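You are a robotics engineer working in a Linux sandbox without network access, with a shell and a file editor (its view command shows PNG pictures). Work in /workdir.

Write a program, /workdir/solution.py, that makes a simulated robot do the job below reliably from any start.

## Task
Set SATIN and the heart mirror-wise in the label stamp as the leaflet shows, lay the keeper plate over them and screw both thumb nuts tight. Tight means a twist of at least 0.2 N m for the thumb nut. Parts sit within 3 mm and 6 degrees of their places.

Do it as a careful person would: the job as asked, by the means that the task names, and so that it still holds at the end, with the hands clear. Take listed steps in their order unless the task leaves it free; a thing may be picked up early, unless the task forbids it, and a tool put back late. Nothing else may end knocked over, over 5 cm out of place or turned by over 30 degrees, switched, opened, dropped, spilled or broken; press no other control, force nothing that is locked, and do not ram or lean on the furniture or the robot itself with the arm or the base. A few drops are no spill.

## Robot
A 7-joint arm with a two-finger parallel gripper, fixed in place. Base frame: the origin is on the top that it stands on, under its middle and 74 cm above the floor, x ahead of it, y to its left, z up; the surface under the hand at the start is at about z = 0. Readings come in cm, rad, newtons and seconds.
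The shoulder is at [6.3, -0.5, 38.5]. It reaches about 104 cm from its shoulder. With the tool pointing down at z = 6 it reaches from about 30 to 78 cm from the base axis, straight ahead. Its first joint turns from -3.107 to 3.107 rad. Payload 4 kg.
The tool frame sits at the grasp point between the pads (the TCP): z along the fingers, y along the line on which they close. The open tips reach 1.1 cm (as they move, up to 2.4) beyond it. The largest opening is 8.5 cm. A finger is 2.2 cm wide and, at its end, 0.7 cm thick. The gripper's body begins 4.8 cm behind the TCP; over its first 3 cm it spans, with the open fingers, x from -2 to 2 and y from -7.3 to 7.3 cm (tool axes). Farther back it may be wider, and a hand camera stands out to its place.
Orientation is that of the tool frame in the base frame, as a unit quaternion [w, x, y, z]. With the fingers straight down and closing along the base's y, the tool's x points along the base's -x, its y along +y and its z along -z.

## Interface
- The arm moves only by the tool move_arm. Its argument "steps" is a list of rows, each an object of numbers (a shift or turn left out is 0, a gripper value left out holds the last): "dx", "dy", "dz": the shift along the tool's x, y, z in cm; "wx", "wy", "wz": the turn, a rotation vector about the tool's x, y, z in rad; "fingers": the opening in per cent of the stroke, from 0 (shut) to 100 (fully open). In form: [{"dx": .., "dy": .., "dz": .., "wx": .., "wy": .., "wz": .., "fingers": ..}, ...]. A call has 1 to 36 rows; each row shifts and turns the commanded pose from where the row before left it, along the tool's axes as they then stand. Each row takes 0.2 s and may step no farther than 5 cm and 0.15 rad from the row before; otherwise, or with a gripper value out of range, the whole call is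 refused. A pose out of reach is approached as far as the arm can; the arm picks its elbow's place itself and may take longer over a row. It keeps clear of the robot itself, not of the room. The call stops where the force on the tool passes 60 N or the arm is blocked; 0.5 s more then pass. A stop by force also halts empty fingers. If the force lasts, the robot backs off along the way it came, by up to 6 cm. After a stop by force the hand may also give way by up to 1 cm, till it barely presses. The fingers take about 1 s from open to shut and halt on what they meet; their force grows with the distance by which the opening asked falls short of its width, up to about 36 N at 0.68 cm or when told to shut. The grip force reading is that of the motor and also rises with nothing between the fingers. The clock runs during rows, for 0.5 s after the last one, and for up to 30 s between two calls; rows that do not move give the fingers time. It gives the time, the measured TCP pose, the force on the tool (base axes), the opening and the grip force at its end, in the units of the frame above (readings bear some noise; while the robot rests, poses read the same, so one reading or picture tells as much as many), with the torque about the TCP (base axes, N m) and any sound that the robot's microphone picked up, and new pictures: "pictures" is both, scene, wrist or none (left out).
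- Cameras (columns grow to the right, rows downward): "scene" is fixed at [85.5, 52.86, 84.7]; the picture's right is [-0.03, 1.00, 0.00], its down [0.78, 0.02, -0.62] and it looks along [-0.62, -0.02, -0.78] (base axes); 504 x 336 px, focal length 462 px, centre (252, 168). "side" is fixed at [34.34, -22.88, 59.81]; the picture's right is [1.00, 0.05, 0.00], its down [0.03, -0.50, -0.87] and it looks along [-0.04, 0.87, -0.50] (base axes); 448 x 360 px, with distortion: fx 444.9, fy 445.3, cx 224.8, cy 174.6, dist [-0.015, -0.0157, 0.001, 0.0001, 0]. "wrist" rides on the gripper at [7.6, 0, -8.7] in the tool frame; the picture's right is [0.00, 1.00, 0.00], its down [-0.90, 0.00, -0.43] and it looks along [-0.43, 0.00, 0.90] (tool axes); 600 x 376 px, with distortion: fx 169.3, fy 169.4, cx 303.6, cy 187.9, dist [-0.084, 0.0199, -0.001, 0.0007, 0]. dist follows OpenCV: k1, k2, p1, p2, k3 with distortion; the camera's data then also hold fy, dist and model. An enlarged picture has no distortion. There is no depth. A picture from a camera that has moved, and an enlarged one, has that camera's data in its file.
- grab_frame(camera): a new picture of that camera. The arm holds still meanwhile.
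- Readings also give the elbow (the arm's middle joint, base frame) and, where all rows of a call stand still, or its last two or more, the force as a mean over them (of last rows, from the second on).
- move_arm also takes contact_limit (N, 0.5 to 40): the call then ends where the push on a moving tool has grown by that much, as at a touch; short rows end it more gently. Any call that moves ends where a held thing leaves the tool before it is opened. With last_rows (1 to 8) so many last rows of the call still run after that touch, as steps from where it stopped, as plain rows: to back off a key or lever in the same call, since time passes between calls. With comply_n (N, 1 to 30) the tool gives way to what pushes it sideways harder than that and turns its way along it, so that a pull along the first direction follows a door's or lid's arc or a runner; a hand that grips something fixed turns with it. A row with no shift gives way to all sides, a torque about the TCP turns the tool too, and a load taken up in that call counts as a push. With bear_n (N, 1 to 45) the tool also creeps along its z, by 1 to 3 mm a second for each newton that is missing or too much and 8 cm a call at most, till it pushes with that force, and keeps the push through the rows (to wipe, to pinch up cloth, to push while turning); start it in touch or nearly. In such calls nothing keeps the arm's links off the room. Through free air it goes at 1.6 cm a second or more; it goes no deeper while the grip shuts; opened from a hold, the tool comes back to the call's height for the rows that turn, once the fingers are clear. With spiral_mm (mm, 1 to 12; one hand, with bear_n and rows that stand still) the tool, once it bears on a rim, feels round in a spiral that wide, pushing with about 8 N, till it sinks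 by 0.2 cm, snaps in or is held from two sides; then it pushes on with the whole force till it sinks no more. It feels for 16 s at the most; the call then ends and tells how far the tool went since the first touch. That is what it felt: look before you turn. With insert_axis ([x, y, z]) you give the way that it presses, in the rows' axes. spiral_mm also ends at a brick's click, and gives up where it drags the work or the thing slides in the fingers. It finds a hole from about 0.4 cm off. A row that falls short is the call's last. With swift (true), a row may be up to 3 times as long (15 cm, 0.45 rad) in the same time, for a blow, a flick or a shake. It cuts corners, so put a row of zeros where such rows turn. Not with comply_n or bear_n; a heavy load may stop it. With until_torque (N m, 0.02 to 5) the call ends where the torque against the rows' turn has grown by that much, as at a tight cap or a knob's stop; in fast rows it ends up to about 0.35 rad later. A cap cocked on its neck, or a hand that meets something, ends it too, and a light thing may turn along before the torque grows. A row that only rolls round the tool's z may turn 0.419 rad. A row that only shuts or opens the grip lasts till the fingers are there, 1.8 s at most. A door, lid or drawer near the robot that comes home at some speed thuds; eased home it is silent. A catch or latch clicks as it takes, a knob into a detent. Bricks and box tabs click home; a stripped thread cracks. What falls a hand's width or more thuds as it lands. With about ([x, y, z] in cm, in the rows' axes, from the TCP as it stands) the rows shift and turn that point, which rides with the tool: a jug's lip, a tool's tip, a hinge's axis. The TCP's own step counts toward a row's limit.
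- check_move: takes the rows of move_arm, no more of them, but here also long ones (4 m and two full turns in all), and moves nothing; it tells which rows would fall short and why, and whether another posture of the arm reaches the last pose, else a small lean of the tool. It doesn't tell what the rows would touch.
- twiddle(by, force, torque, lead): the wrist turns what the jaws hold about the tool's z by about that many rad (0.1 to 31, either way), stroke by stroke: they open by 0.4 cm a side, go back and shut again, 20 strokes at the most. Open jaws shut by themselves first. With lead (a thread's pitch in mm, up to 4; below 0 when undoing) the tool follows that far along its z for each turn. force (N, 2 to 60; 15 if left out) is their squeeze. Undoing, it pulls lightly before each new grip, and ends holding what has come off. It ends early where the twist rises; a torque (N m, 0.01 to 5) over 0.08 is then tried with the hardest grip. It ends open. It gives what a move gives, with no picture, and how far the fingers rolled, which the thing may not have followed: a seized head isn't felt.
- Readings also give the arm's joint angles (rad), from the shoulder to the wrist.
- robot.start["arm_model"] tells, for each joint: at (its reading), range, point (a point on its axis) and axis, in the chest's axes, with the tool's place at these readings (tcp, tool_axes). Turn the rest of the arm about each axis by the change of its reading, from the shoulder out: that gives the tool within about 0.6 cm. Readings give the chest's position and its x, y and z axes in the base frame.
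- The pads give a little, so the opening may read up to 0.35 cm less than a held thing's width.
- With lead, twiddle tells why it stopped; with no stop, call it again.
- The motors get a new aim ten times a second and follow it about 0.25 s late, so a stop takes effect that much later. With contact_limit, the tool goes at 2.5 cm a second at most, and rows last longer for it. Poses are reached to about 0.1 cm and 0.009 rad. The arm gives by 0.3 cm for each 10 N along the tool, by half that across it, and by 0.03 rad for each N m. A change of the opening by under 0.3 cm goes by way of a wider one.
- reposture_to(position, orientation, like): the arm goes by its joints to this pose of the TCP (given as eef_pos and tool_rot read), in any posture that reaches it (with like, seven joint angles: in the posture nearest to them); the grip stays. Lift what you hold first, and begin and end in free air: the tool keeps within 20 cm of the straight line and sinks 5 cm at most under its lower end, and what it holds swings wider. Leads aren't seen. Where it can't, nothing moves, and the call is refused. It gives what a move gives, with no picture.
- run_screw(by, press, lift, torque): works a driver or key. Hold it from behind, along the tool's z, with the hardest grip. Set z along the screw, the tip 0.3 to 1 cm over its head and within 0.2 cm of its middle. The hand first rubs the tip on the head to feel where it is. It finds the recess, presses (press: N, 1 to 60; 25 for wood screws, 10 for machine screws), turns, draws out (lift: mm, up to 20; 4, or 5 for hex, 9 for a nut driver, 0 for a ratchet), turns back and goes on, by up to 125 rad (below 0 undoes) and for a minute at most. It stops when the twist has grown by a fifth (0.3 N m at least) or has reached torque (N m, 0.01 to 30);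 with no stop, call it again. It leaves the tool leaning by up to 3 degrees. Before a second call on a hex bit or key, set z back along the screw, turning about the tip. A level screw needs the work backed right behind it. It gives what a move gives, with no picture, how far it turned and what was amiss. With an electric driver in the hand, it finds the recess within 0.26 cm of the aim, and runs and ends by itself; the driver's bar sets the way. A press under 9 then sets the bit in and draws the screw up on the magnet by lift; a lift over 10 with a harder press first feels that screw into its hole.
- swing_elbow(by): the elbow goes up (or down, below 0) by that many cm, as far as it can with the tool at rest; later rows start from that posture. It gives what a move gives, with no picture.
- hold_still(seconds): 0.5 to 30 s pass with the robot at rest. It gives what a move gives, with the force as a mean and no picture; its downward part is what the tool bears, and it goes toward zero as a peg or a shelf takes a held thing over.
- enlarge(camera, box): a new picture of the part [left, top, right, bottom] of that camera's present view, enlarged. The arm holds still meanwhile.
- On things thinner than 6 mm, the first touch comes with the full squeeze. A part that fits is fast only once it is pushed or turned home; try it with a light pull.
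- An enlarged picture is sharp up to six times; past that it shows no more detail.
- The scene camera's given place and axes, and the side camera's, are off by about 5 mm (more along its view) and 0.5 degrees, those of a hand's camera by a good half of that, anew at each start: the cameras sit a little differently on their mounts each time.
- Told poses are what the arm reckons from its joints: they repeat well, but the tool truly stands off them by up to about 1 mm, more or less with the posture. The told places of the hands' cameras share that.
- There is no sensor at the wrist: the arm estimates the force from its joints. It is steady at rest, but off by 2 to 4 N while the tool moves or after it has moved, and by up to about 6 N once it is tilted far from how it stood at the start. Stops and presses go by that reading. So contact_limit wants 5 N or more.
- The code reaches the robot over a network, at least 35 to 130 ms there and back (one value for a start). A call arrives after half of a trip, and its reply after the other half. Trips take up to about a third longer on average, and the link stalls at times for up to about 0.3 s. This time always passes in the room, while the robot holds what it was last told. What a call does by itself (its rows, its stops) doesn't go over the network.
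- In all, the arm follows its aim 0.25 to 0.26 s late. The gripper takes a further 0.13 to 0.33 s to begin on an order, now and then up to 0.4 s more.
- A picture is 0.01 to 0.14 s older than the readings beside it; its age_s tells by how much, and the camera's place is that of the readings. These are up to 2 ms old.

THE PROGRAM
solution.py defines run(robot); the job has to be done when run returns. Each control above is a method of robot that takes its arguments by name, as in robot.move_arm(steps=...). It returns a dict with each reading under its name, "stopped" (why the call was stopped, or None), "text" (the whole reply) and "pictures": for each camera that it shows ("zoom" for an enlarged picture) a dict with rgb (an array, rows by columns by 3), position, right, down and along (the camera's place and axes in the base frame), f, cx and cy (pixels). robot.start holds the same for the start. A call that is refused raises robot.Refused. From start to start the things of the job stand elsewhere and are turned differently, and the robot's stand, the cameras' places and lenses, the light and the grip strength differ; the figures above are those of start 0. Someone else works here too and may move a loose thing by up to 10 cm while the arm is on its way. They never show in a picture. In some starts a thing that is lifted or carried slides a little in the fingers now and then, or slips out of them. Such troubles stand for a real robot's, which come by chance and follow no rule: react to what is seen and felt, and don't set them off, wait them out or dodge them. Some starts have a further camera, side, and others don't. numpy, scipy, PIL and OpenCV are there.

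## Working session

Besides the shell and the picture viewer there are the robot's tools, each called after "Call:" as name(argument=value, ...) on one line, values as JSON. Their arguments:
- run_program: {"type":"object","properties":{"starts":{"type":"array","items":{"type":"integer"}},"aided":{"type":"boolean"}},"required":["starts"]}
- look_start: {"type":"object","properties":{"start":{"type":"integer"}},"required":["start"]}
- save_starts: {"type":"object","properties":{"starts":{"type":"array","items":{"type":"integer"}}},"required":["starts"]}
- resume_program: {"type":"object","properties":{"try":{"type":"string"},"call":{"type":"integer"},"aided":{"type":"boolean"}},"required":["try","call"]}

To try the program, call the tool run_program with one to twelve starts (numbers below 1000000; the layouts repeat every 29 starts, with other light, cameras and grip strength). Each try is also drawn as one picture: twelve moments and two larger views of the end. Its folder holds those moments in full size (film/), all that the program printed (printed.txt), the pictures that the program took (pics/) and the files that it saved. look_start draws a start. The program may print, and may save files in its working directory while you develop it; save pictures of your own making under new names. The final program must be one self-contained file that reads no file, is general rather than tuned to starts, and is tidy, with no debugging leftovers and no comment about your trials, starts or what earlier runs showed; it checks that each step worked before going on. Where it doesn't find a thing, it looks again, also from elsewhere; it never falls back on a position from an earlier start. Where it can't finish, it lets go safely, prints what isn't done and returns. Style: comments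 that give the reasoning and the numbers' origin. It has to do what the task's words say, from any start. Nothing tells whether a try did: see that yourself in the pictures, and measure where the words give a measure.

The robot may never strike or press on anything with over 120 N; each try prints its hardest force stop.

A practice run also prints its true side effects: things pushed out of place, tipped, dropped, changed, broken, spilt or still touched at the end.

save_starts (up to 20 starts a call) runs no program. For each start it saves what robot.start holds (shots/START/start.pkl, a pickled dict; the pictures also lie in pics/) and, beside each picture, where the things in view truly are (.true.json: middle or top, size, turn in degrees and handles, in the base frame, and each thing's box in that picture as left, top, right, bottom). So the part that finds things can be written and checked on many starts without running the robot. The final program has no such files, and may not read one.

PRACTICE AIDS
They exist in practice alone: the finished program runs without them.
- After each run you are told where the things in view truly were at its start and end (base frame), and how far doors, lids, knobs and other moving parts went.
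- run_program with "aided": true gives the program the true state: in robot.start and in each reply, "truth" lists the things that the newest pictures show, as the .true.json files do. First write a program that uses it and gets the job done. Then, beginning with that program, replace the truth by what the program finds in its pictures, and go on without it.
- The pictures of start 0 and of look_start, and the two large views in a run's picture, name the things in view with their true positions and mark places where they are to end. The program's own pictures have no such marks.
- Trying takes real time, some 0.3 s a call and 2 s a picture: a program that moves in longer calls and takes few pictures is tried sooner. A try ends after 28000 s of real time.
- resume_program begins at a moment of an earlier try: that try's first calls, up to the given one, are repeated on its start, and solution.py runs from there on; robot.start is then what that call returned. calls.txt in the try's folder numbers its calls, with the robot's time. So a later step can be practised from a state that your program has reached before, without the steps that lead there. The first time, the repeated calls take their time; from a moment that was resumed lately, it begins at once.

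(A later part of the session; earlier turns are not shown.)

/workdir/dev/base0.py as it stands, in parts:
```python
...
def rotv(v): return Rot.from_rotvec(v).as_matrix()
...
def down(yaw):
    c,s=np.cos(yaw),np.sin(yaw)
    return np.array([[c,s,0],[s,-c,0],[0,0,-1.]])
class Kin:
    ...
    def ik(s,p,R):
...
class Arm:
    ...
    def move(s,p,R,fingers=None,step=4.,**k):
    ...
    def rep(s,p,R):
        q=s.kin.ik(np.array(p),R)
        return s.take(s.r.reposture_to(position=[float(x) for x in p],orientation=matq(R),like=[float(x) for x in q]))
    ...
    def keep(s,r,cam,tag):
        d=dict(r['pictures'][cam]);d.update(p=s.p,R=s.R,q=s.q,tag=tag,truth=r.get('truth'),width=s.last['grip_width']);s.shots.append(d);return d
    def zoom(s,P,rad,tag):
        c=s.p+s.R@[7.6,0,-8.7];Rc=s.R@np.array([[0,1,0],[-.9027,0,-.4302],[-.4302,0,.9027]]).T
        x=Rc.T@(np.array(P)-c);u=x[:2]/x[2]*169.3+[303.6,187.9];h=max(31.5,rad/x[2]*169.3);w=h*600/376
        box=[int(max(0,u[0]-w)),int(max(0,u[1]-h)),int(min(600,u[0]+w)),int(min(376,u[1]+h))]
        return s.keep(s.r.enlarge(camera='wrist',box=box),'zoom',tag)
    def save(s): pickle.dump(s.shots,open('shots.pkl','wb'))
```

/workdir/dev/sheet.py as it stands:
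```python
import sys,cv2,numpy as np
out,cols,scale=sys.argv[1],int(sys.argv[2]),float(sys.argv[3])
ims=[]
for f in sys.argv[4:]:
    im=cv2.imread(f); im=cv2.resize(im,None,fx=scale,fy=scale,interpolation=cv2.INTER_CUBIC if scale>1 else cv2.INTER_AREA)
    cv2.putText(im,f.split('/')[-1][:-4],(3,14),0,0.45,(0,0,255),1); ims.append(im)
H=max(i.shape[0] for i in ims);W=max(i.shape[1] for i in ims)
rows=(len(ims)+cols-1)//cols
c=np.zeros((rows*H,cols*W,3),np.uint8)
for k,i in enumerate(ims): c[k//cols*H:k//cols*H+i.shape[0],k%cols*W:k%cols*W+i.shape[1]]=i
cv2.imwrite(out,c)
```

View /workdir/dev/a.png

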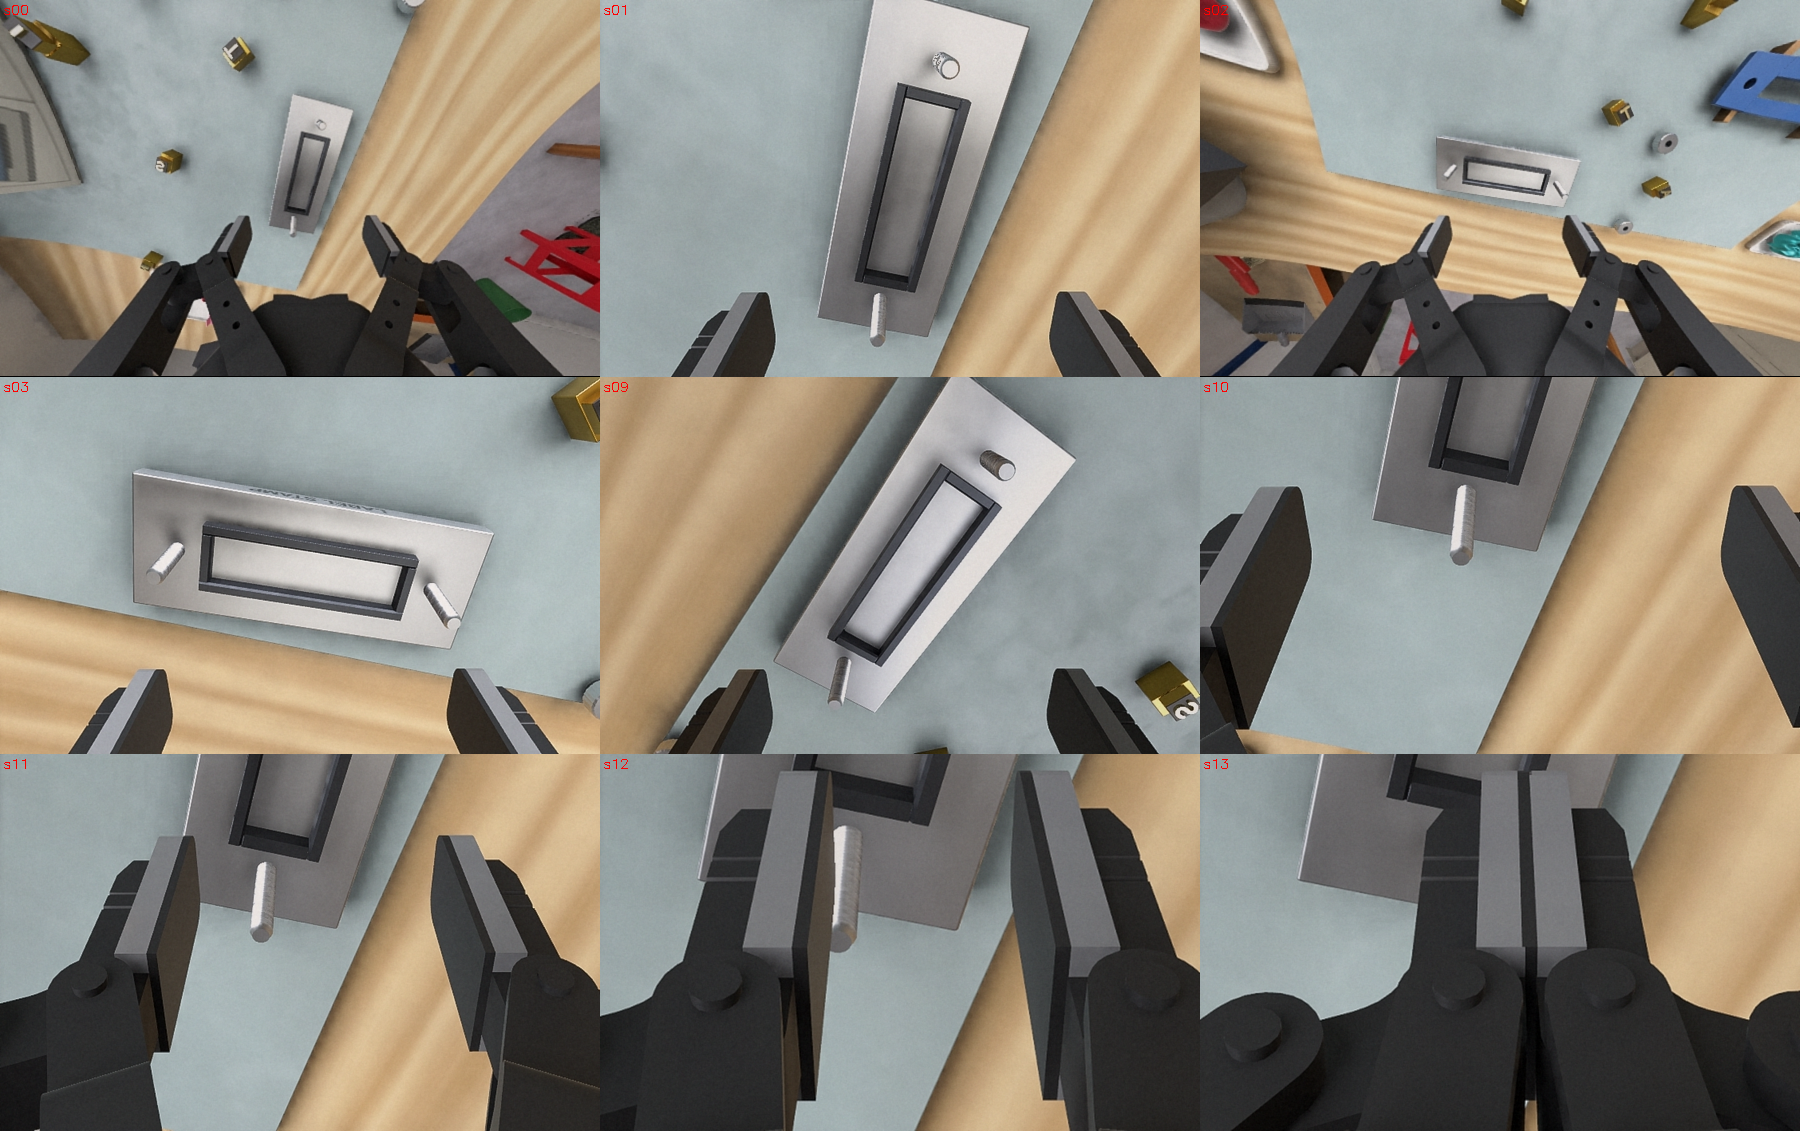

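View /workdir/dev/b.png

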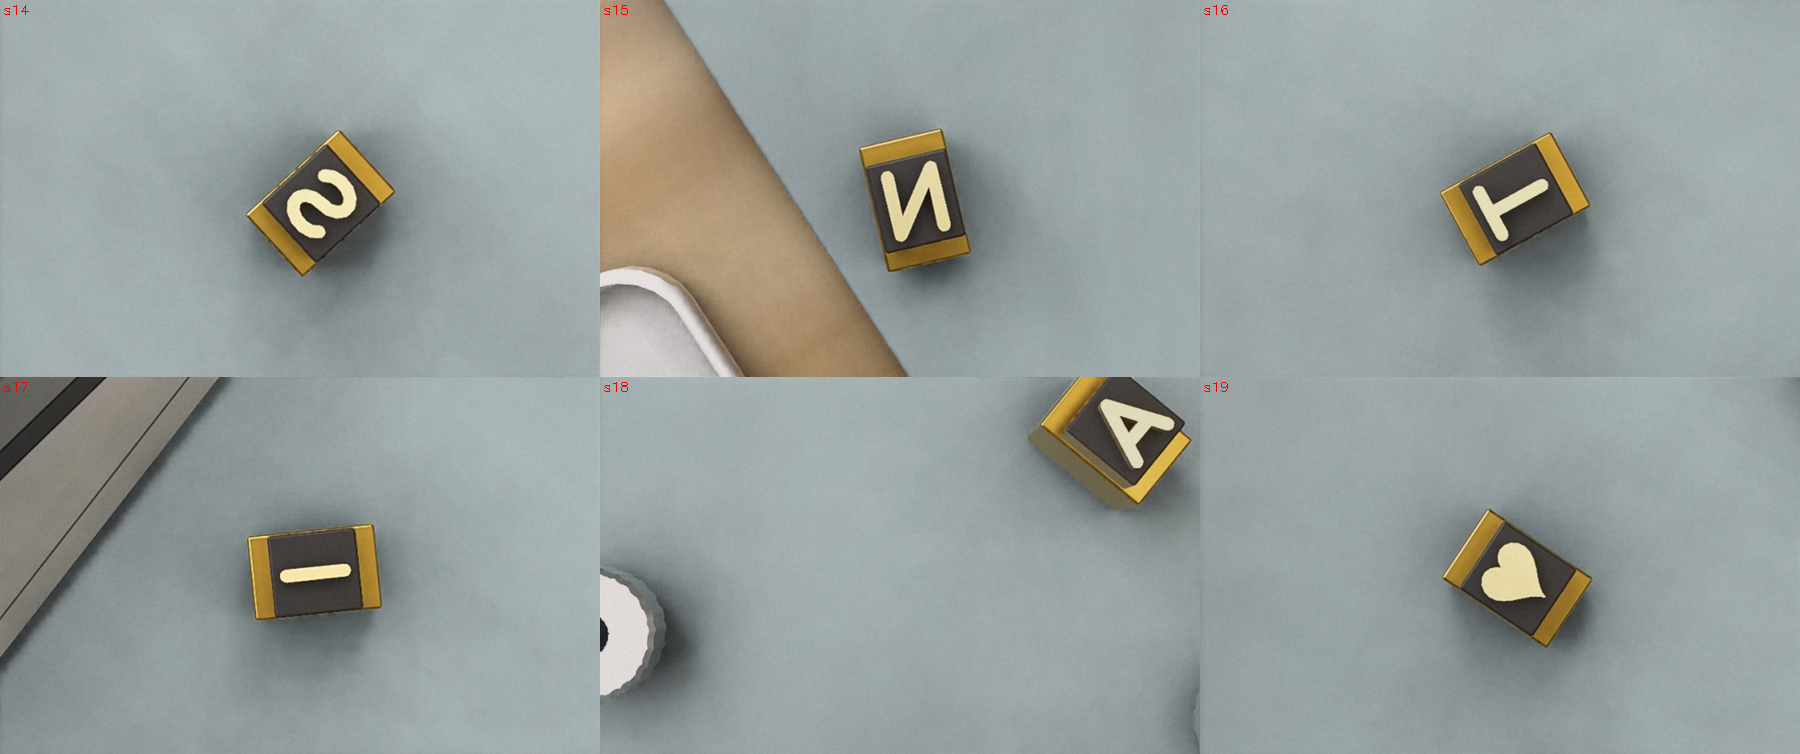

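```bash
cd /workdir; cat > dev/exp.py <<'E'
def view(a,P,az,el,dist,rad,tag,both=False):
    """camera at azimuth az, elevation el from P; tool below camera"""
    P=np.array(P,float);cam=P+dist*np.array([np.cos(el)*np.cos(az),np.cos(el)*np.sin(az),np.sin(el)])
    b=np.arctan2(P[1],P[0]-6)
    for yaw,lean in [(az,0),(az,0.25),(az,-0.25),(b,0.3),(b,0.5),(b,0.7),(b,-0.3),(b,-0.5)]:
        R=down(yaw)@rotv([0,lean,0]);p=cam-R@[7.6,0,-8.7]
        x=R.T@(P-cam);x/=np.linalg.norm(x)
        if p[2]<8.5 or x@[-.43,0,.9]<0.7 or x[0]<-0.62: continue
        q=a.kin.ik(p,R)
        if q is None or a.kin.ik(p+[0,0,5],R) is None: continue
        if abs(q[6]-a.q[6])>2.5:
            m=np.array([6+45*np.cos(b),45*np.sin(b),25]);a.move([a.p[0],a.p[1],max(a.p[2],14)],a.R);a.move(m,down(b))
        z=max(a.p[2],p[2],12);a.move([a.p[0],a.p[1],z],a.R);a.move([p[0],p[1],z],R);a.move(p,R)
        if both: a.keep(a.r.grab_frame(camera='wrist'),'wrist',tag)
        return a.zoom(P,rad,tag)
    print('no view',tag,az,el)
def run(robot):
    a=Arm(robot);T={};k=0
    for t in robot.start['truth']:
        T[t['name']+(str(k) if t['name']=='thumb nut' else '')]=t;k+=t['name']=='thumb nut'
    h=T['type holder'];c=np.array(h['centre']);y=np.radians(h['yaw']);b=np.arctan2(c[1],c[0]-6)
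    a.move([a.p[0]*0.9,a.p[1]*0.9,30],down(np.arctan2(a.p[1],a.p[0]-6)+np.sign(a.q[6])*-1.2));print(a.q)
    a.move([6+40*np.cos(b),40*np.sin(b),30],down(b));print(a.q)
    for d in (-0.5,0,0.5):
        R=down(b+d)@rotv([0,0.5,0]);a.move([6+50*np.cos(b+d),50*np.sin(b+d),34],R)
        a.keep(robot.grab_frame(camera='wrist'),'wrist','survey')
    a.move([6+40*np.cos(b),40*np.sin(b),30],down(b))
    tipped=[n for n,t in T.items() if 'block' in n and t['tilt']>20]
    for n in tipped:
        c=np.array(T[n]['centre']);bb=np.arctan2(c[1],c[0]-6);print(T[n])
        view(a,c,bb,1.57,18,1,n,True)
        for az in (0,1.5,-1.5): view(a,c,bb+az,1.0,19,1,n)
    c=np.array(h['centre']);c[2]=3
    for az in (y+np.pi/2,y-np.pi/2,y,y+np.pi): view(a,c,az,1.0,21,7.5,'holder')
    if not tipped:
        for n in ['letter s block','letter i block','letter n block']:
            c=np.array(T[n]['centre']);yy=np.radians(T[n]['yaw'])
            for az in (0.8,0.8+np.pi): view(a,c,yy+az,1.0,19,1,n)
        for n in ['thumb nut0','keeper plate']:
            c=np.array(T[n]['centre']);bb=np.arctan2(c[1],c[0]-6)
            view(a,c,bb,1.57,18,1 if 'nut' in n else 8,n)
            for az in (1.5,-1.5): view(a,c,bb+az,1.05,19,1 if 'nut' in n else 7,n)
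        L=T['stamp leaflet'];c=np.array(L['centre']);yy=np.radians(L['yaw']);ex=np.array([np.cos(yy),np.sin(yy),0]);ey=np.array([-np.sin(yy),np.cos(yy),0])
        a.move([a.p[0],a.p[1],25],a.R)
        p=c-ey*20;p[2]=22;a.move([6+40*np.cos(b),40*np.sin(b),30],down(b));a.move(p,down(yy+np.pi/2)@rotv([0,0.9,0]))
        a.keep(robot.grab_frame(camera='wrist'),'wrist','leaf')
        for u,v in ((-15,0.45),(-2,-0.65),(12,-0.65)): a.zoom(c+ex*u+(ey*9.6+[0,0,13.2])*v,5,'leaf')
    a.save()
E
cat dev/base0.py dev/exp.py > solution.py
```

```text
(no output)
```

Call:
run_program(starts=[6,5,25,10], aided=true)

```text
start 6: the program crashed; ended at 10 s after 13 calls; force stops 0; side effects: none; picture: runs/006_start6/film.png
truly, at the start (base frame, cm): type holder middle [48.1, 3.6, 3.9], turned -135.0 degrees; letter s block middle [74.0, 11.9, 2.7], turned 178.0 degrees; letter a block middle [61.5, 16.7, 2.7], turned 43.0 degrees; letter t block middle [81.1, 20.8, 2.7], turned 111.0 degrees; letter i block middle [63.5, 31.0, 2.7], turned -146.0 degrees; letter n block middle [40.7, 11.9, 2.7], turned -172.0 degrees; heart block middle [52.5, 25.1, 2.7], turned 2.0 degrees; keeper plate middle [37.4, -14.1, 2.7], turned -135.0 degrees; thumb nut middle [59.5, -2.2, 2.0], turned -8.0 degrees; thumb nut middle [20.5, -12.2, 2.0], turned 86.0 degrees; stamp leaflet middle [69.5, -18.1, 14.5], turned -135.0 degrees; stamp kit board middle [56.5, -5.0, 1.2], turned -135.0 degrees
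truly, at the end (base frame, cm): type holder middle [48.1, 3.6, 3.9], turned -135.0 degrees; letter s block middle [74.0, 11.9, 2.7], turned 178.0 degrees; letter a block middle [61.5, 16.7, 2.7], turned 43.0 degrees; letter t block middle [81.1, 20.8, 2.7], turned 111.0 degrees; letter i block middle [63.5, 31.0, 2.7], turned -146.0 degrees; letter n block middle [40.7, 11.9, 2.7], turned -172.0 degrees; heart block middle [52.5, 25.1, 2.7], turned 2.0 degrees; keeper plate middle [37.4, -14.1, 2.7], turned -135.0 degrees; thumb nut middle [59.5, -2.2, 2.0], turned -8.0 degrees; thumb nut middle [20.5, -12.2, 2.0], turned 86.0 degrees; stamp leaflet middle [69.5, -18.1, 14.5], turned -135.0 degrees; stamp kit board middle [56.5, -5.0, 1.2], turned -135.0 degrees; satin scarf middle [18.9, -42.4, 1.9], its own corners [[20.6, -34.8, 0.0], [8.6, -41.6, 0.0], [19.4, -59.7, 0.5], [32.2, -40.1, 0.0]], 33% lying open
[ 0.049  1.368  2.039  1.456 -1.41   2.049 -3.06 ]
[ 0.052  1.368  2.039  1.466 -1.405  2.049 -3.061]
Traceback (most recent call last):
  File "solution.py", line 96, in run
    for az in (y+np.pi/2,y-np.pi/2,y,y+np.pi): view(a,c,az,1.0,21,7.5,'holder')
                                               ~~~~^^^^^^^^^^^^^^^^^^^^^^^^^^^^
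  File "solution.py", line 77, in view
    return a.zoom(P,rad,tag)
           ~~~~~~^^^^^^^^^^^
  File "solution.py", line 61, in zoom
    return s.keep(s.r.enlarge(camera='wrist',box=box),'zoom',tag)
                  ~~~~~~~~~~~^^^^^^^^^^^^^^^^^^^^^^^^
Refused: -17 is not a number from 0 to 376

start 5: the program ran to its end; ended at 38 s after 36 calls; force stops 0; side effects: none; picture: runs/006_start5/film.png
truly, at the start (base frame, cm): type holder middle [40.1, 9.5, 3.9], turned 155.0 degrees; letter s block middle [51.0, 15.8, 2.7], turned 77.0 degrees; letter a block middle [32.9, -8.8, 2.7], turned 72.0 degrees; letter t block middle [78.7, 28.0, 1.0], turned -157.0 degrees; letter i block middle [54.8, 24.4, 2.7], turned 2.0 degrees; letter n block middle [73.9, 22.7, 2.7], turned 23.0 degrees; heart block middle [66.7, 4.3, 2.7], turned -103.0 degrees; keeper plate middle [38.0, -14.3, 2.7], turned -135.0 degrees; thumb nut middle [58.6, -5.3, 2.0], turned -68.0 degrees; thumb nut middle [25.3, -5.0, 2.0], turned 95.0 degrees; stamp kit board middle [57.2, -5.3, 1.2], turned -135.0 degrees; stamp leaflet middle [70.1, -18.4, 14.5], turned -135.0 degrees
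truly, at the end (base frame, cm): type holder middle [40.1, 9.5, 3.9], turned 155.0 degrees; letter s block middle [51.0, 15.8, 2.7], turned 77.0 degrees; letter a block middle [32.9, -8.8, 2.7], turned 72.0 degrees; letter t block middle [78.7, 28.0, 1.0], turned -157.0 degrees; letter i block middle [54.8, 24.4, 2.7], turned 2.0 degrees; letter n block middle [73.9, 22.7, 2.7], turned 23.0 degrees; heart block middle [66.7, 4.3, 2.7], turned -103.0 degrees; keeper plate middle [38.0, -14.3, 2.7], turned -135.0 degrees; thumb nut middle [58.6, -5.3, 2.0], turned -68.0 degrees; thumb nut middle [25.3, -5.0, 2.0], turned 95.0 degrees; stamp kit board middle [57.2, -5.3, 1.2], turned -135.0 degrees; stamp leaflet middle [70.1, -18.4, 14.5], turned -135.0 degrees; teal scrunchie middle [9.0, -17.2, 1.4], its own corners [[9.9, -14.5, 1.5], [6.1, -16.7, 1.3], [9.0, -20.0, 1.3], [11.8, -16.3, 1.4]], 71% lying open
[-0.501  1.412 -2.072  1.63   1.361  2.051  3.06 ]
[-0.497  1.408 -2.07   1.632  1.36   2.051  3.063]
{'name': 'letter t block', 'centre': [78.7, 28.0, 1.0], 'size': [1.6, 2.4, 3.0], 'yaw': -157.0, 'tilt': 80, 'foot_top_z': [0.0, 2.1]}
no view letter t block 0.36763462080984444 1.0
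no view letter t block 1.8676346208098444 1.0
no view letter t block -1.1323653791901556 1.0

start 25: the program ran to its end; ended at 73 s after 67 calls; force stops 0; side effects: none; picture: runs/006_start25/film.png
truly, at the start (base frame, cm): type holder middle [56.3, 10.0, 3.8], turned -65.0 degrees; letter s block middle [19.2, 33.1, 1.6], turned 73.0 degrees; letter a block middle [57.7, 39.0, 2.7], turned -95.0 degrees; letter t block middle [27.5, 38.5, 2.7], turned -82.0 degrees; letter i block middle [33.1, 27.0, 2.7], turned 106.0 degrees; letter n block middle [38.4, 26.5, 2.7], turned -100.0 degrees; heart block middle [19.5, 25.8, 1.2], turned 9.0 degrees; keeper plate middle [78.0, 30.2, 2.7], turned 0.0 degrees; thumb nut middle [51.6, 27.1, 2.0], turned 108.0 degrees; thumb nut middle [65.2, 41.8, 2.0], turned -10.0 degrees; stamp kit board middle [58.0, 37.3, 1.2], turned 0.0 degrees
truly, at the end (base frame, cm): type holder middle [56.3, 10.0, 3.8], turned -65.0 degrees; letter s block middle [19.2, 33.1, 1.6], turned 73.0 degrees; letter a block middle [57.7, 39.0, 2.7], turned -95.0 degrees; letter t block middle [27.5, 38.5, 2.7], turned -82.0 degrees; letter i block middle [33.1, 27.0, 2.7], turned 106.0 degrees; letter n block middle [38.4, 26.5, 2.7], turned -100.0 degrees; heart block middle [19.5, 25.8, 1.2], turned 9.0 degrees; keeper plate middle [78.0, 30.2, 2.7], turned 0.0 degrees; thumb nut middle [51.6, 27.1, 2.0], turned 108.0 degrees; thumb nut middle [65.2, 41.8, 2.0], turned -10.0 degrees; stamp kit board middle [58.0, 37.3, 1.2], turned 0.0 degrees; stamp leaflet middle [58.1, 55.7, 14.5], turned 0.0 degrees; red scrunchie middle [13.5, 26.0, 1.4], its own corners [[11.9, 23.8, 1.4], [15.5, 24.0, 1.3],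 [15.3, 28.4, 1.3], [11.9, 28.3, 1.4]], 72% lying open
[-0.529  1.403 -2.077  1.676  1.33   2.046  3.056]
[-0.529  1.401 -2.077  1.679  1.328  2.046  3.06 ]
{'name': 'letter s block', 'centre': [19.2, 33.1, 1.6], 'size': [1.6, 2.4, 3.0], 'yaw': 73.0, 'tilt': 70, 'foot_top_z': [0.0, 3.3]}
{'name': 'heart block', 'centre': [19.5, 25.8, 1.2], 'size': [1.6, 2.4, 3.0], 'yaw': 9.0, 'tilt': 71, 'foot_top_z': [0.0, 2.5]}

start 10: the program ran to its end; ended at 51 s after 48 calls; force stops 0; side effects: none; picture: runs/006_start10/film.png
truly, at the start (base frame, cm): type holder middle [49.5, 15.4, 3.9], turned 83.0 degrees; letter s block middle [39.1, 26.1, 2.7], turned -113.0 degrees; letter a block middle [24.1, 27.1, 1.4], turned -171.0 degrees; letter t block middle [58.4, 30.2, 2.7], turned -26.0 degrees; letter i block middle [58.0, 35.6, 2.7], turned -19.0 degrees; letter n block middle [38.6, 35.5, 2.7], turned 131.0 degrees; heart block middle [39.8, 12.3, 2.7], turned 15.0 degrees; keeper plate middle [82.1, 25.0, 2.7], turned -1.0 degrees; thumb nut middle [81.6, 11.4, 2.0], turned 33.0 degrees; thumb nut middle [58.0, 13.6, 2.0], turned -116.0 degrees; ribbon reel middle [18.6, 30.0, 1.5], turned 0.0 degrees; hair pin tin middle [10.4, 30.0, 1.4], turned 0.0 degrees; order tray middle [14.5, 25.5, 0.6], turned 0.0 degrees; red scrunchie middle [18.6, 21.0, 1.4], its own corners [[16.9, 18.7, 1.4], [20.5, 19.0, 1.3], [20.3, 23.4, 1.3], [16.9, 23.3, 1.4]], 72% lying open; pink hair claw middle [10.4, 21.0, 1.9], turned 0.0 degrees; left window handle middle [26.5, 67.9, 60.7], turned to 0.0 degrees (shut 0.0, open 90.0)
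truly, at the end (base frame, cm): type holder middle [49.5, 15.4, 3.9], turned 83.0 degrees; letter s block middle [39.1, 26.1, 2.7], turned -113.0 degrees; letter a block middle [24.1, 27.1, 1.4], turned -171.0 degrees; letter t block middle [58.4, 30.2, 2.7], turned -26.0 degrees; letter i block middle [58.0, 35.6, 2.7], turned -19.0 degrees; letter n block middle [38.6, 35.5, 2.7], turned 131.0 degrees; heart block middle [39.8, 12.3, 2.7], turned 15.0 degrees; keeper plate middle [82.1, 25.0, 2.7], turned -1.0 degrees; thumb nut middle [81.6, 11.4, 2.0], turned 33.0 degrees; thumb nut middle [58.0, 13.6, 2.0], turned -116.0 degrees; stamp kit board middle [62.2, 32.4, 1.2], turned -1.0 degrees; red scrunchie middle [18.6, 21.0, 1.4], its own corners [[16.9, 18.7, 1.4], [20.5, 19.0, 1.3], [20.3, 23.4, 1.3], [16.9, 23.3, 1.4]], 72% lying open; ribbon reel middle [18.6, 30.0, 1.5], turned 0.0 degrees; order tray middle [14.5, 25.5, 0.6], turned 0.0 degrees; stamp leaflet middle [62.6, 50.8, 14.5], turned -1.0 degrees; pink hair claw middle [10.4, 21.0, 1.9], turned 0.0 degrees
truly, parts that move: left window handle turns from 0 (shut) to 90 (open) degrees: 0 at the start, 0 to 0 on the way, 0 at the end
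[ 0.524  1.422 -2.142  1.881  1.229  2.051  3.06 ]
[ 0.524  1.419 -2.14   1.885  1.223  2.051  3.056]
{'name': 'letter a block', 'centre': [24.1, 27.1, 1.4], 'size': [1.6, 2.4, 3.0], 'yaw': -171.0, 'tilt': 58, 'foot_top_z': [-0.1, 2.9]}
```

```bash
cd /workdir; python3 - <<'E'
s=open('dev/exp.py').read()
a=s.index("    a.move([a.p[0]*0.9");b=s.index("    for d in (-0.5")
s=s[:a]+"    a.rep([6+40*np.cos(b),40*np.sin(b),34],down(b))\n"+s[b:]
s=s.replace("""        if abs(q[6]-a.q[6])>2.5:
            m=np.array([6+45*np.cos(b),45*np.sin(b),25]);a.move([a.p[0],a.p[1],max(a.p[2],14)],a.R);a.move(m,down(b))
        z=max(a.p[2],p[2],12);a.move([a.p[0],a.p[1],z],a.R);a.move([p[0],p[1],z],R);a.move(p,R)
""","""        a.move([a.p[0],a.p[1],max(a.p[2],14)],a.R);a.rep([p[0],p[1],max(p[2],14)],R);a.move(p,R)
""").replace("p[2]<8.5","p[2]<7.5").replace("if q is None or","if q is None or np.hypot(p[0]-6,p[1])<24 or")
s=s.replace("a.move([6+40*np.cos(b),40*np.sin(b),30],down(b));a.move(p,down(yy+np.pi/2)@rotv([0,0.9,0]))","a.rep([6+40*np.cos(b),40*np.sin(b),30],down(b));a.rep(p,down(yy+np.pi/2)@rotv([0,1.1,0]))")
s=s.replace("""for u,v in ((-15,0.45),(-2,-0.65),(12,-0.65)): a.zoom(c+ex*u+(ey*9.6+[0,0,13.2])*v,5,'leaf')""","""for u,v in ((-15,0.4),(-2,-0.65),(12,-0.65),(-15,-0.65)):
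            try: a.zoom(c+ex*u+(ey*9.6+[0,0,13.2])*v,4,'leaf')
            except Exception as e: print(e)""")
open('dev/exp.py','w').write(s)
E
cat dev/base0.py dev/exp.py > solution.py
```

```text
(no output)
```

Call:
run_program(starts=[6,25], aided=true)

```text
start 6: the program ran to its end; ended at 190 s after 80 calls; force stops 0; side effects: none; picture: runs/007_start6/film.png
truly, at the start (base frame, cm): type holder middle [48.1, 3.6, 3.9], turned -135.0 degrees; letter s block middle [74.0, 11.9, 2.7], turned 178.0 degrees; letter a block middle [61.5, 16.7, 2.7], turned 43.0 degrees; letter t block middle [81.1, 20.8, 2.7], turned 111.0 degrees; letter i block middle [63.5, 31.0, 2.7], turned -146.0 degrees; letter n block middle [40.7, 11.9, 2.7], turned -172.0 degrees; heart block middle [52.5, 25.1, 2.7], turned 2.0 degrees; keeper plate middle [37.4, -14.1, 2.7], turned -135.0 degrees; thumb nut middle [59.5, -2.2, 2.0], turned -8.0 degrees; thumb nut middle [20.5, -12.2, 2.0], turned 86.0 degrees; stamp leaflet middle [69.5, -18.1, 14.5], turned -135.0 degrees; stamp kit board middle [56.5, -5.0, 1.2], turned -135.0 degrees
truly, at the end (base frame, cm): type holder middle [48.1, 3.6, 3.9], turned -135.0 degrees; letter s block middle [74.0, 11.9, 2.7], turned 178.0 degrees; letter a block middle [61.5, 16.7, 2.7], turned 43.0 degrees; letter t block middle [81.1, 20.8, 2.7], turned 111.0 degrees; letter i block middle [63.5, 31.0, 2.7], turned -146.0 degrees; letter n block middle [40.7, 11.9, 2.7], turned -172.0 degrees; heart block middle [52.5, 25.1, 2.7], turned 2.0 degrees; keeper plate middle [37.4, -14.1, 2.7], turned -135.0 degrees; thumb nut middle [59.5, -2.2, 2.0], turned -8.0 degrees; thumb nut middle [20.5,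 -12.2, 2.0], turned 86.0 degrees; stamp kit board middle [56.5, -5.0, 1.2], turned -135.0 degrees; stamp leaflet middle [69.5, -18.1, 14.5], turned -135.0 degrees

start 25: the program ran to its end; ended at 107 s after 53 calls; force stops 0; side effects: none; picture: runs/007_start25/film.png
truly, at the start (base frame, cm): type holder middle [56.3, 10.0, 3.8], turned -65.0 degrees; letter s block middle [19.2, 33.1, 1.6], turned 73.0 degrees; letter a block middle [57.7, 39.0, 2.7], turned -95.0 degrees; letter t block middle [27.5, 38.5, 2.7], turned -82.0 degrees; letter i block middle [33.1, 27.0, 2.7], turned 106.0 degrees; letter n block middle [38.4, 26.5, 2.7], turned -100.0 degrees; heart block middle [19.5, 25.8, 1.2], turned 9.0 degrees; keeper plate middle [78.0, 30.2, 2.7], turned 0.0 degrees; thumb nut middle [51.6, 27.1, 2.0], turned 108.0 degrees; thumb nut middle [65.2, 41.8, 2.0], turned -10.0 degrees; stamp kit board middle [58.0, 37.3, 1.2], turned 0.0 degrees
truly, at the end (base frame, cm): type holder middle [56.3, 10.0, 3.8], turned -65.0 degrees; letter s block middle [19.2, 33.1, 1.6], turned 73.0 degrees; letter a block middle [57.7, 39.0, 2.7], turned -95.0 degrees; letter t block middle [27.5, 38.5, 2.7], turned -82.0 degrees; letter i block middle [33.1, 27.0, 2.7], turned 106.0 degrees; letter n block middle [38.4, 26.5, 2.7], turned -100.0 degrees; heart block middle [19.5, 25.8, 1.2], turned 9.0 degrees; keeper plate middle [78.0, 30.2, 2.7], turned 0.0 degrees; thumb nut middle [51.6, 27.1, 2.0], turned 108.0 degrees; thumb nut middle [65.2, 41.8, 2.0], turned -10.0 degrees; stamp kit board middle [58.0, 37.3, 1.2], turned 0.0 degrees; stamp leaflet middle [58.1, 55.7, 14.5], turned 0.0 degrees; red scrunchie middle [13.5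, 26.0, 1.4], its own corners [[11.9, 23.8, 1.4], [15.5, 24.0, 1.3], [15.3, 28.4, 1.3], [11.9, 28.3, 1.4]], 72% lying open
{'name': 'letter s block', 'centre': [19.2, 33.1, 1.6], 'size': [1.6, 2.4, 3.0], 'yaw': 73.0, 'tilt': 70, 'foot_top_z': [0.0, 3.3]}
{'name': 'heart block', 'centre': [19.5, 25.8, 1.2], 'size': [1.6, 2.4, 3.0], 'yaw': 9.0, 'tilt': 71, 'foot_top_z': [0.0, 2.5]}
no view heart block 1.0887176253999915 1.57
```

```bash
cd /workdir; cat > dev/dump.py <<'E'
import pickle,cv2,sys,glob,os
for f in glob.glob('/tmp/s*.png'): os.remove(f)
S=pickle.load(open(sys.argv[1]+'/shots.pkl','rb'))
for i,s in enumerate(S): cv2.imwrite(f'/tmp/s{i:02d}.png',s['rgb'][:,:,::-1])
print([(i,s['tag'],round(s['f'])) for i,s in enumerate(S)])
E
python3 dev/dump.py runs/007_start6; python3 dev/sheet.py dev/a.png 3 1 /tmp/s0[0-9].png /tmp/s1[01].png; python3 dev/sheet.py dev/b.png 3 1 /tmp/s1[2-9].png /tmp/s2*.png
```

```text
[(0, 'survey', 169), (1, 'survey', 169), (2, 'survey', 169), (3, 'holder', 497), (4, 'holder', 497), (5, 'holder', 500), (6, 'holder', 500), (7, 'letter s block', 996), (8, 'letter s block', 998), (9, 'letter i block', 998), (10, 'letter i block', 998), (11, 'letter n block', 990), (12, 'letter n block', 998), (13, 'thumb nut0', 948), (14, 'thumb nut0', 992), (15, 'thumb nut0', 999), (16, 'keeper plate', 348), (17, 'keeper plate', 485), (18, 'keeper plate', 485), (19, 'leaf', 169), (20, 'leaf', 880), (21, 'leaf', 991), (22, 'leaf', 971), (23, 'leaf', 949)]
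```

View /workdir/dev/a.png

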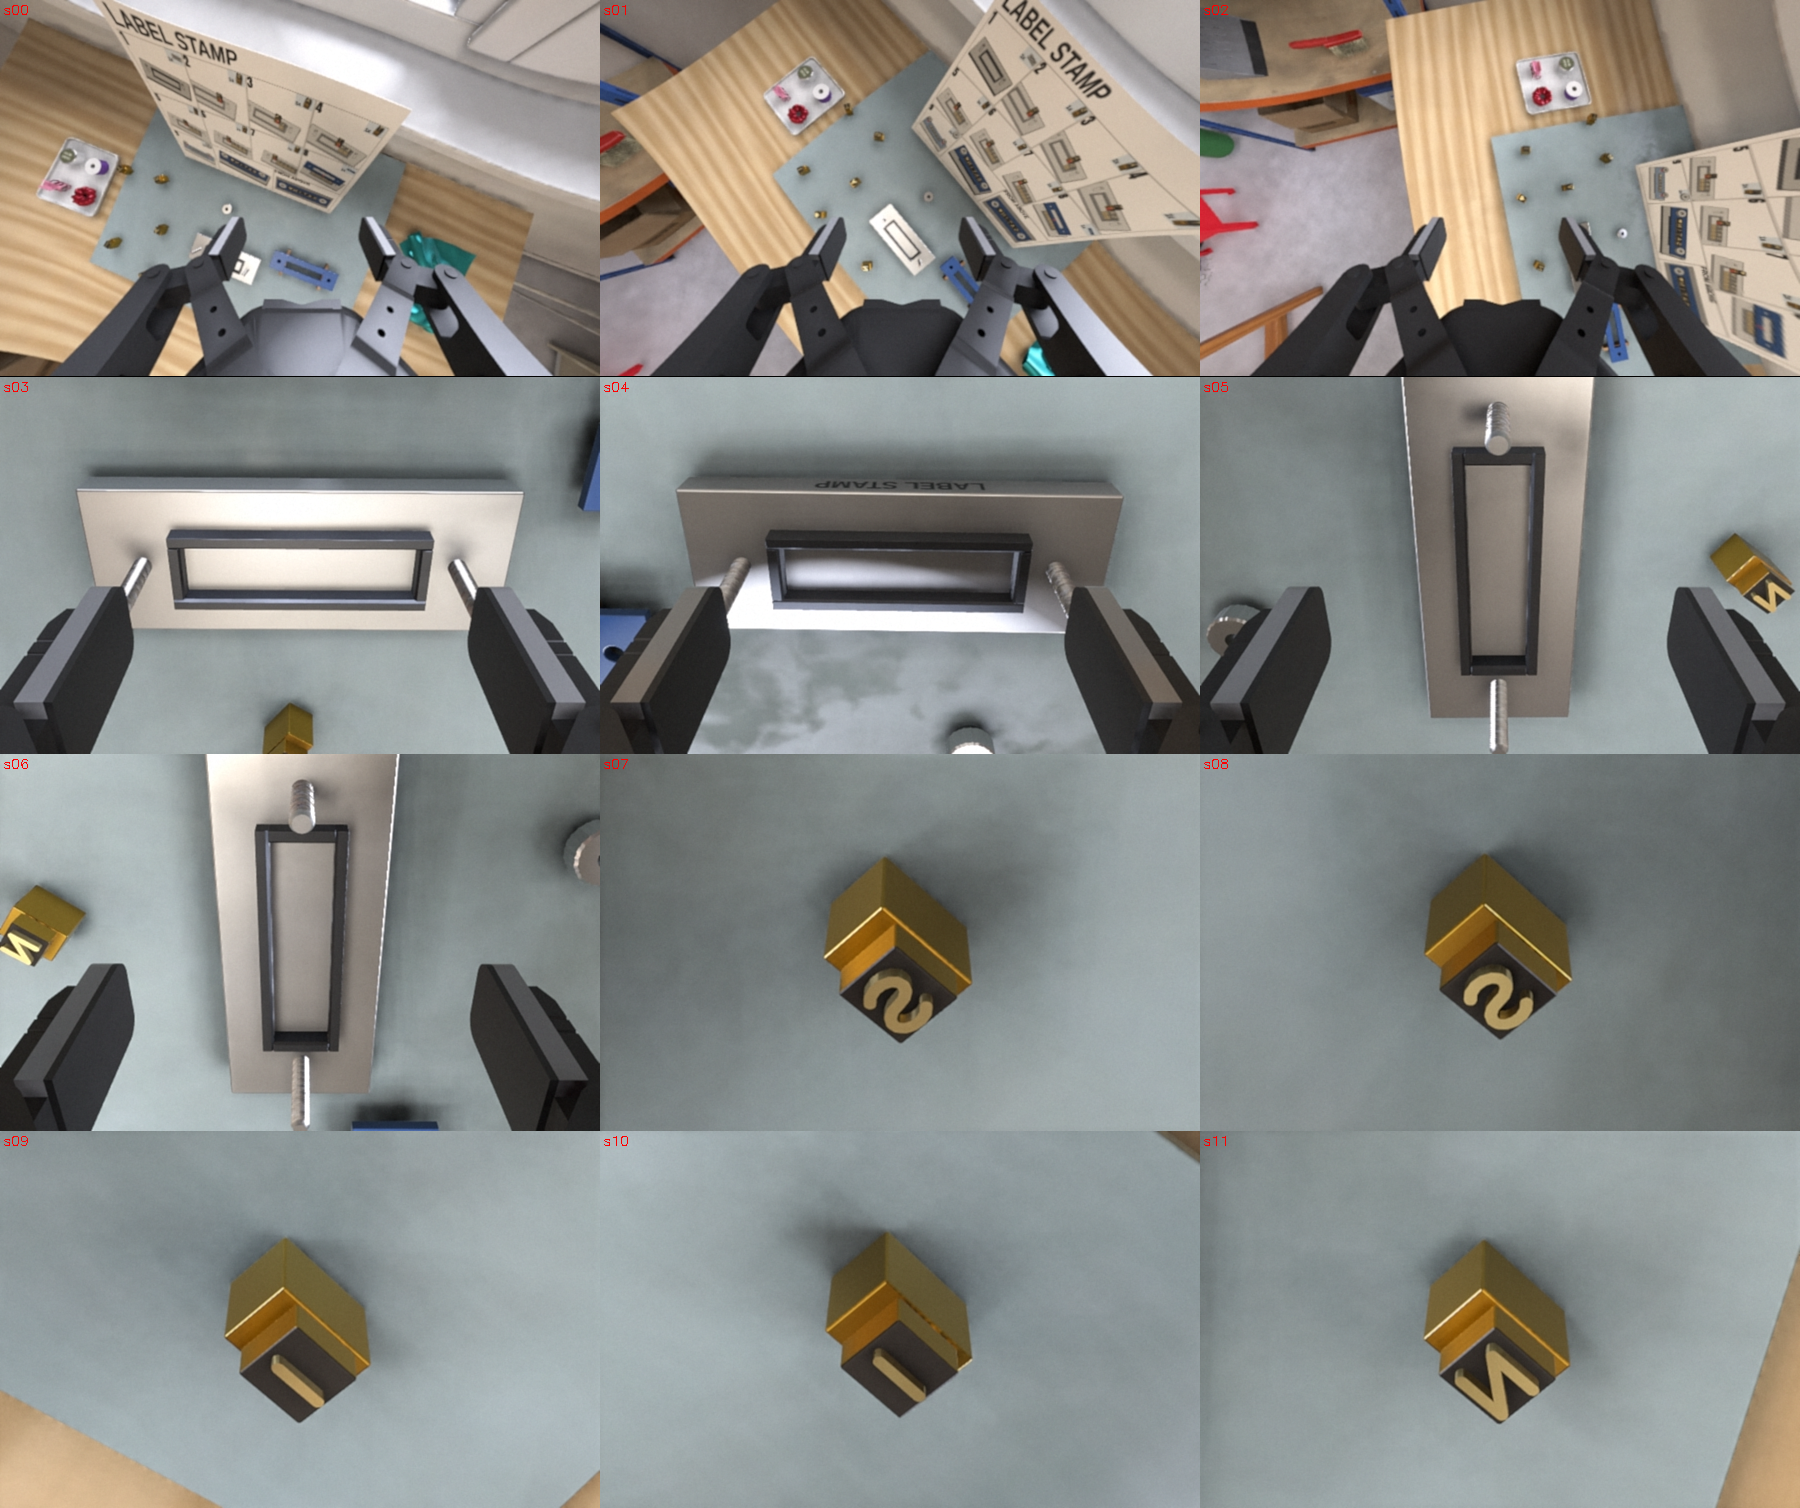

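View /workdir/dev/b.png

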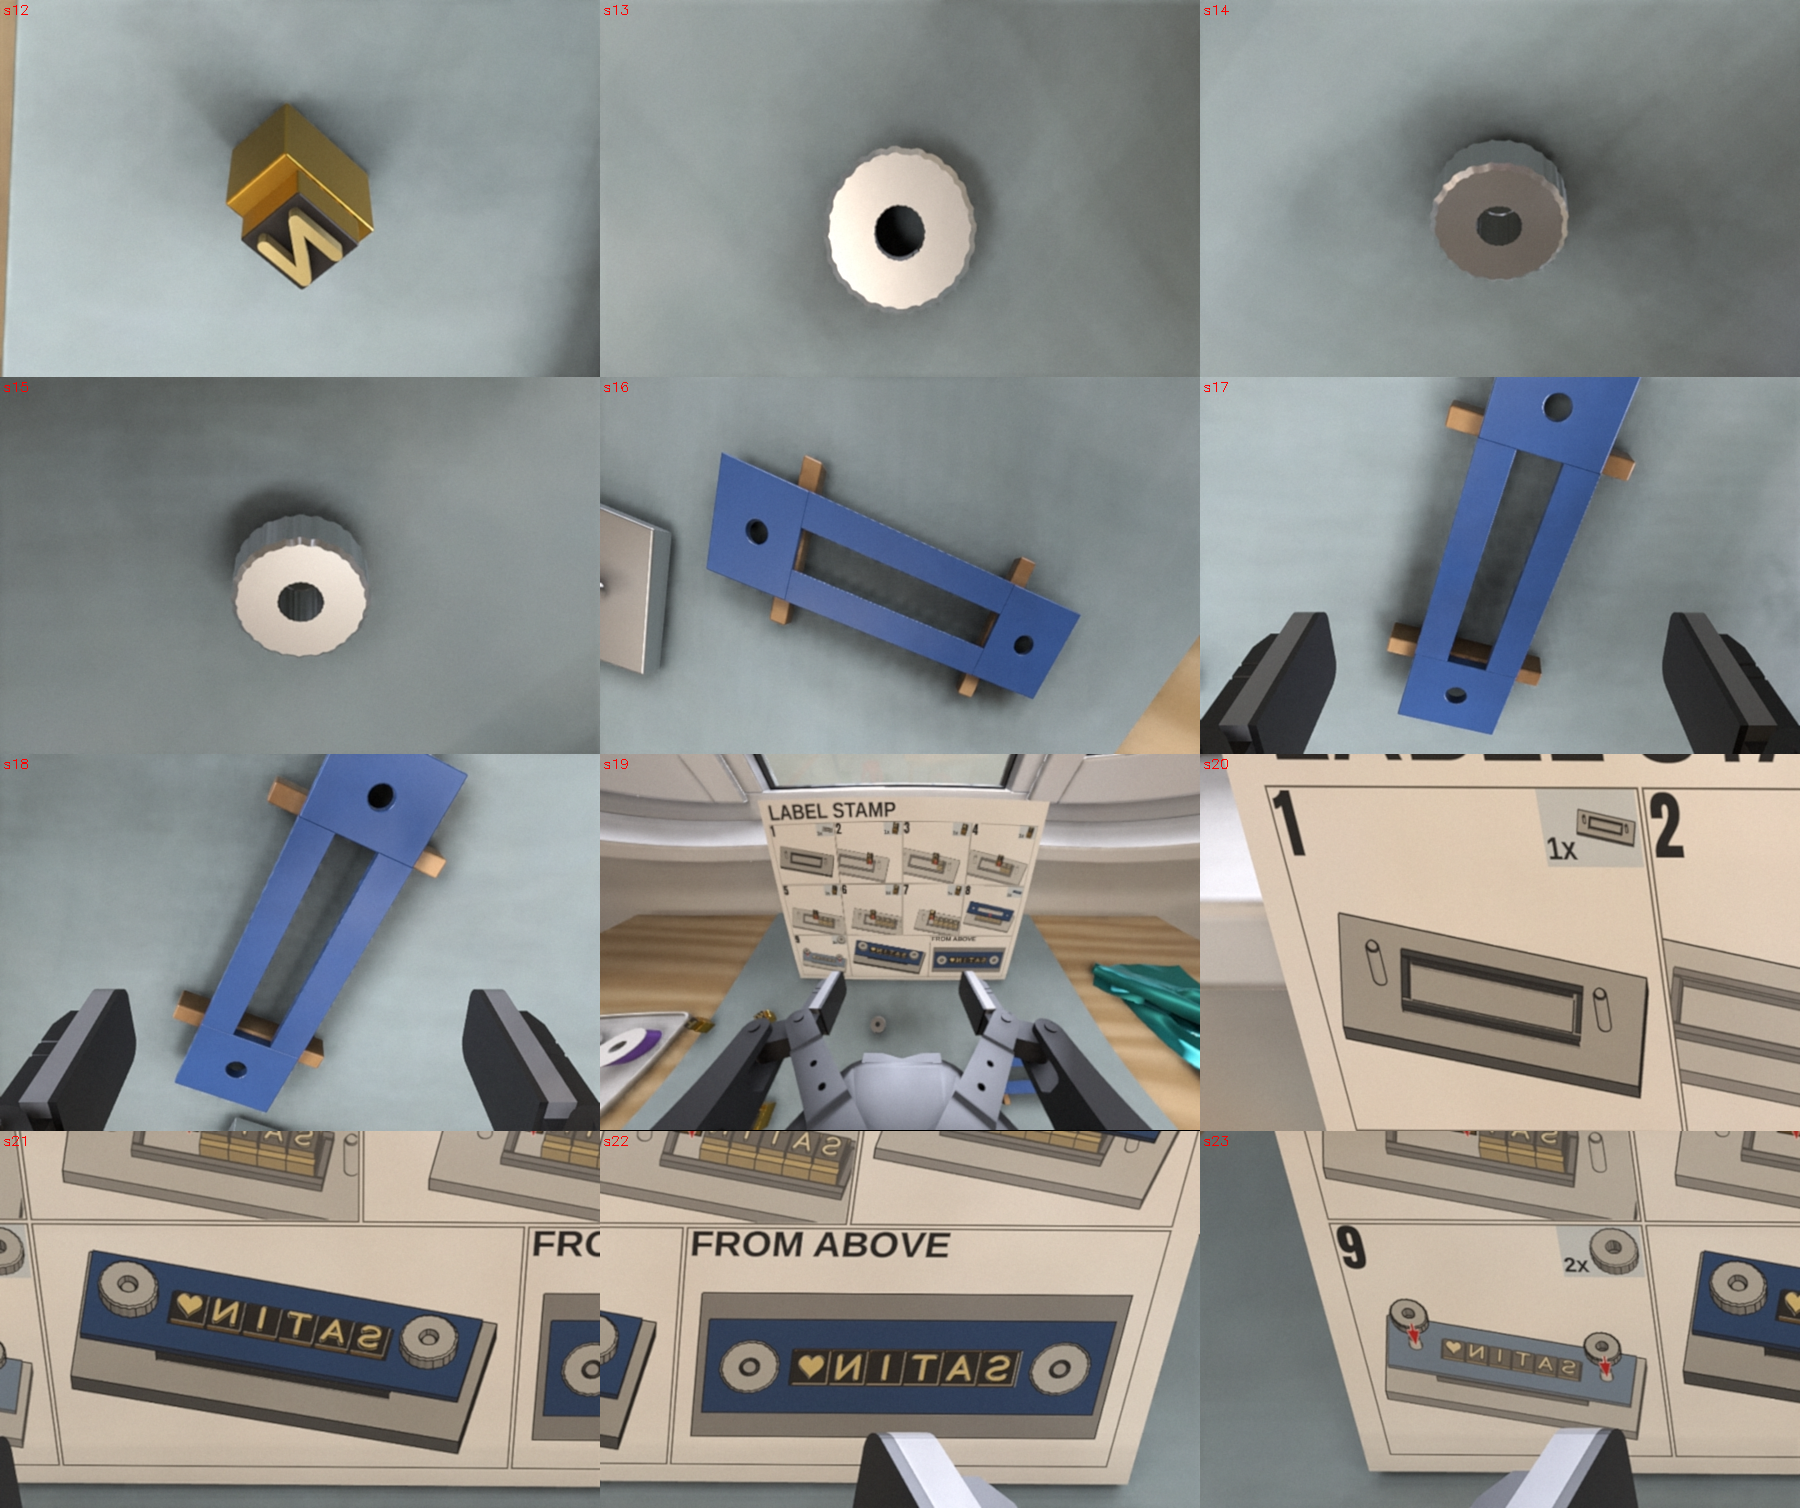

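```bash
cd /workdir; python3 dev/dump.py runs/007_start25; python3 dev/sheet.py dev/a.png 4 0.75 /tmp/s0[1-9].png /tmp/s1[0-2].png
```

```text
[(0, 'survey', 169), (1, 'survey', 169), (2, 'survey', 169), (3, 'letter s block', 169), (4, 'letter s block', 946), (5, 'letter s block', 998), (6, 'letter s block', 998), (7, 'letter s block', 989), (8, 'heart block', 998), (9, 'heart block', 989), (10, 'heart block', 996), (11, 'holder', 500), (12, 'holder', 497), (13, 'holder', 497), (14, 'holder', 494)]
```

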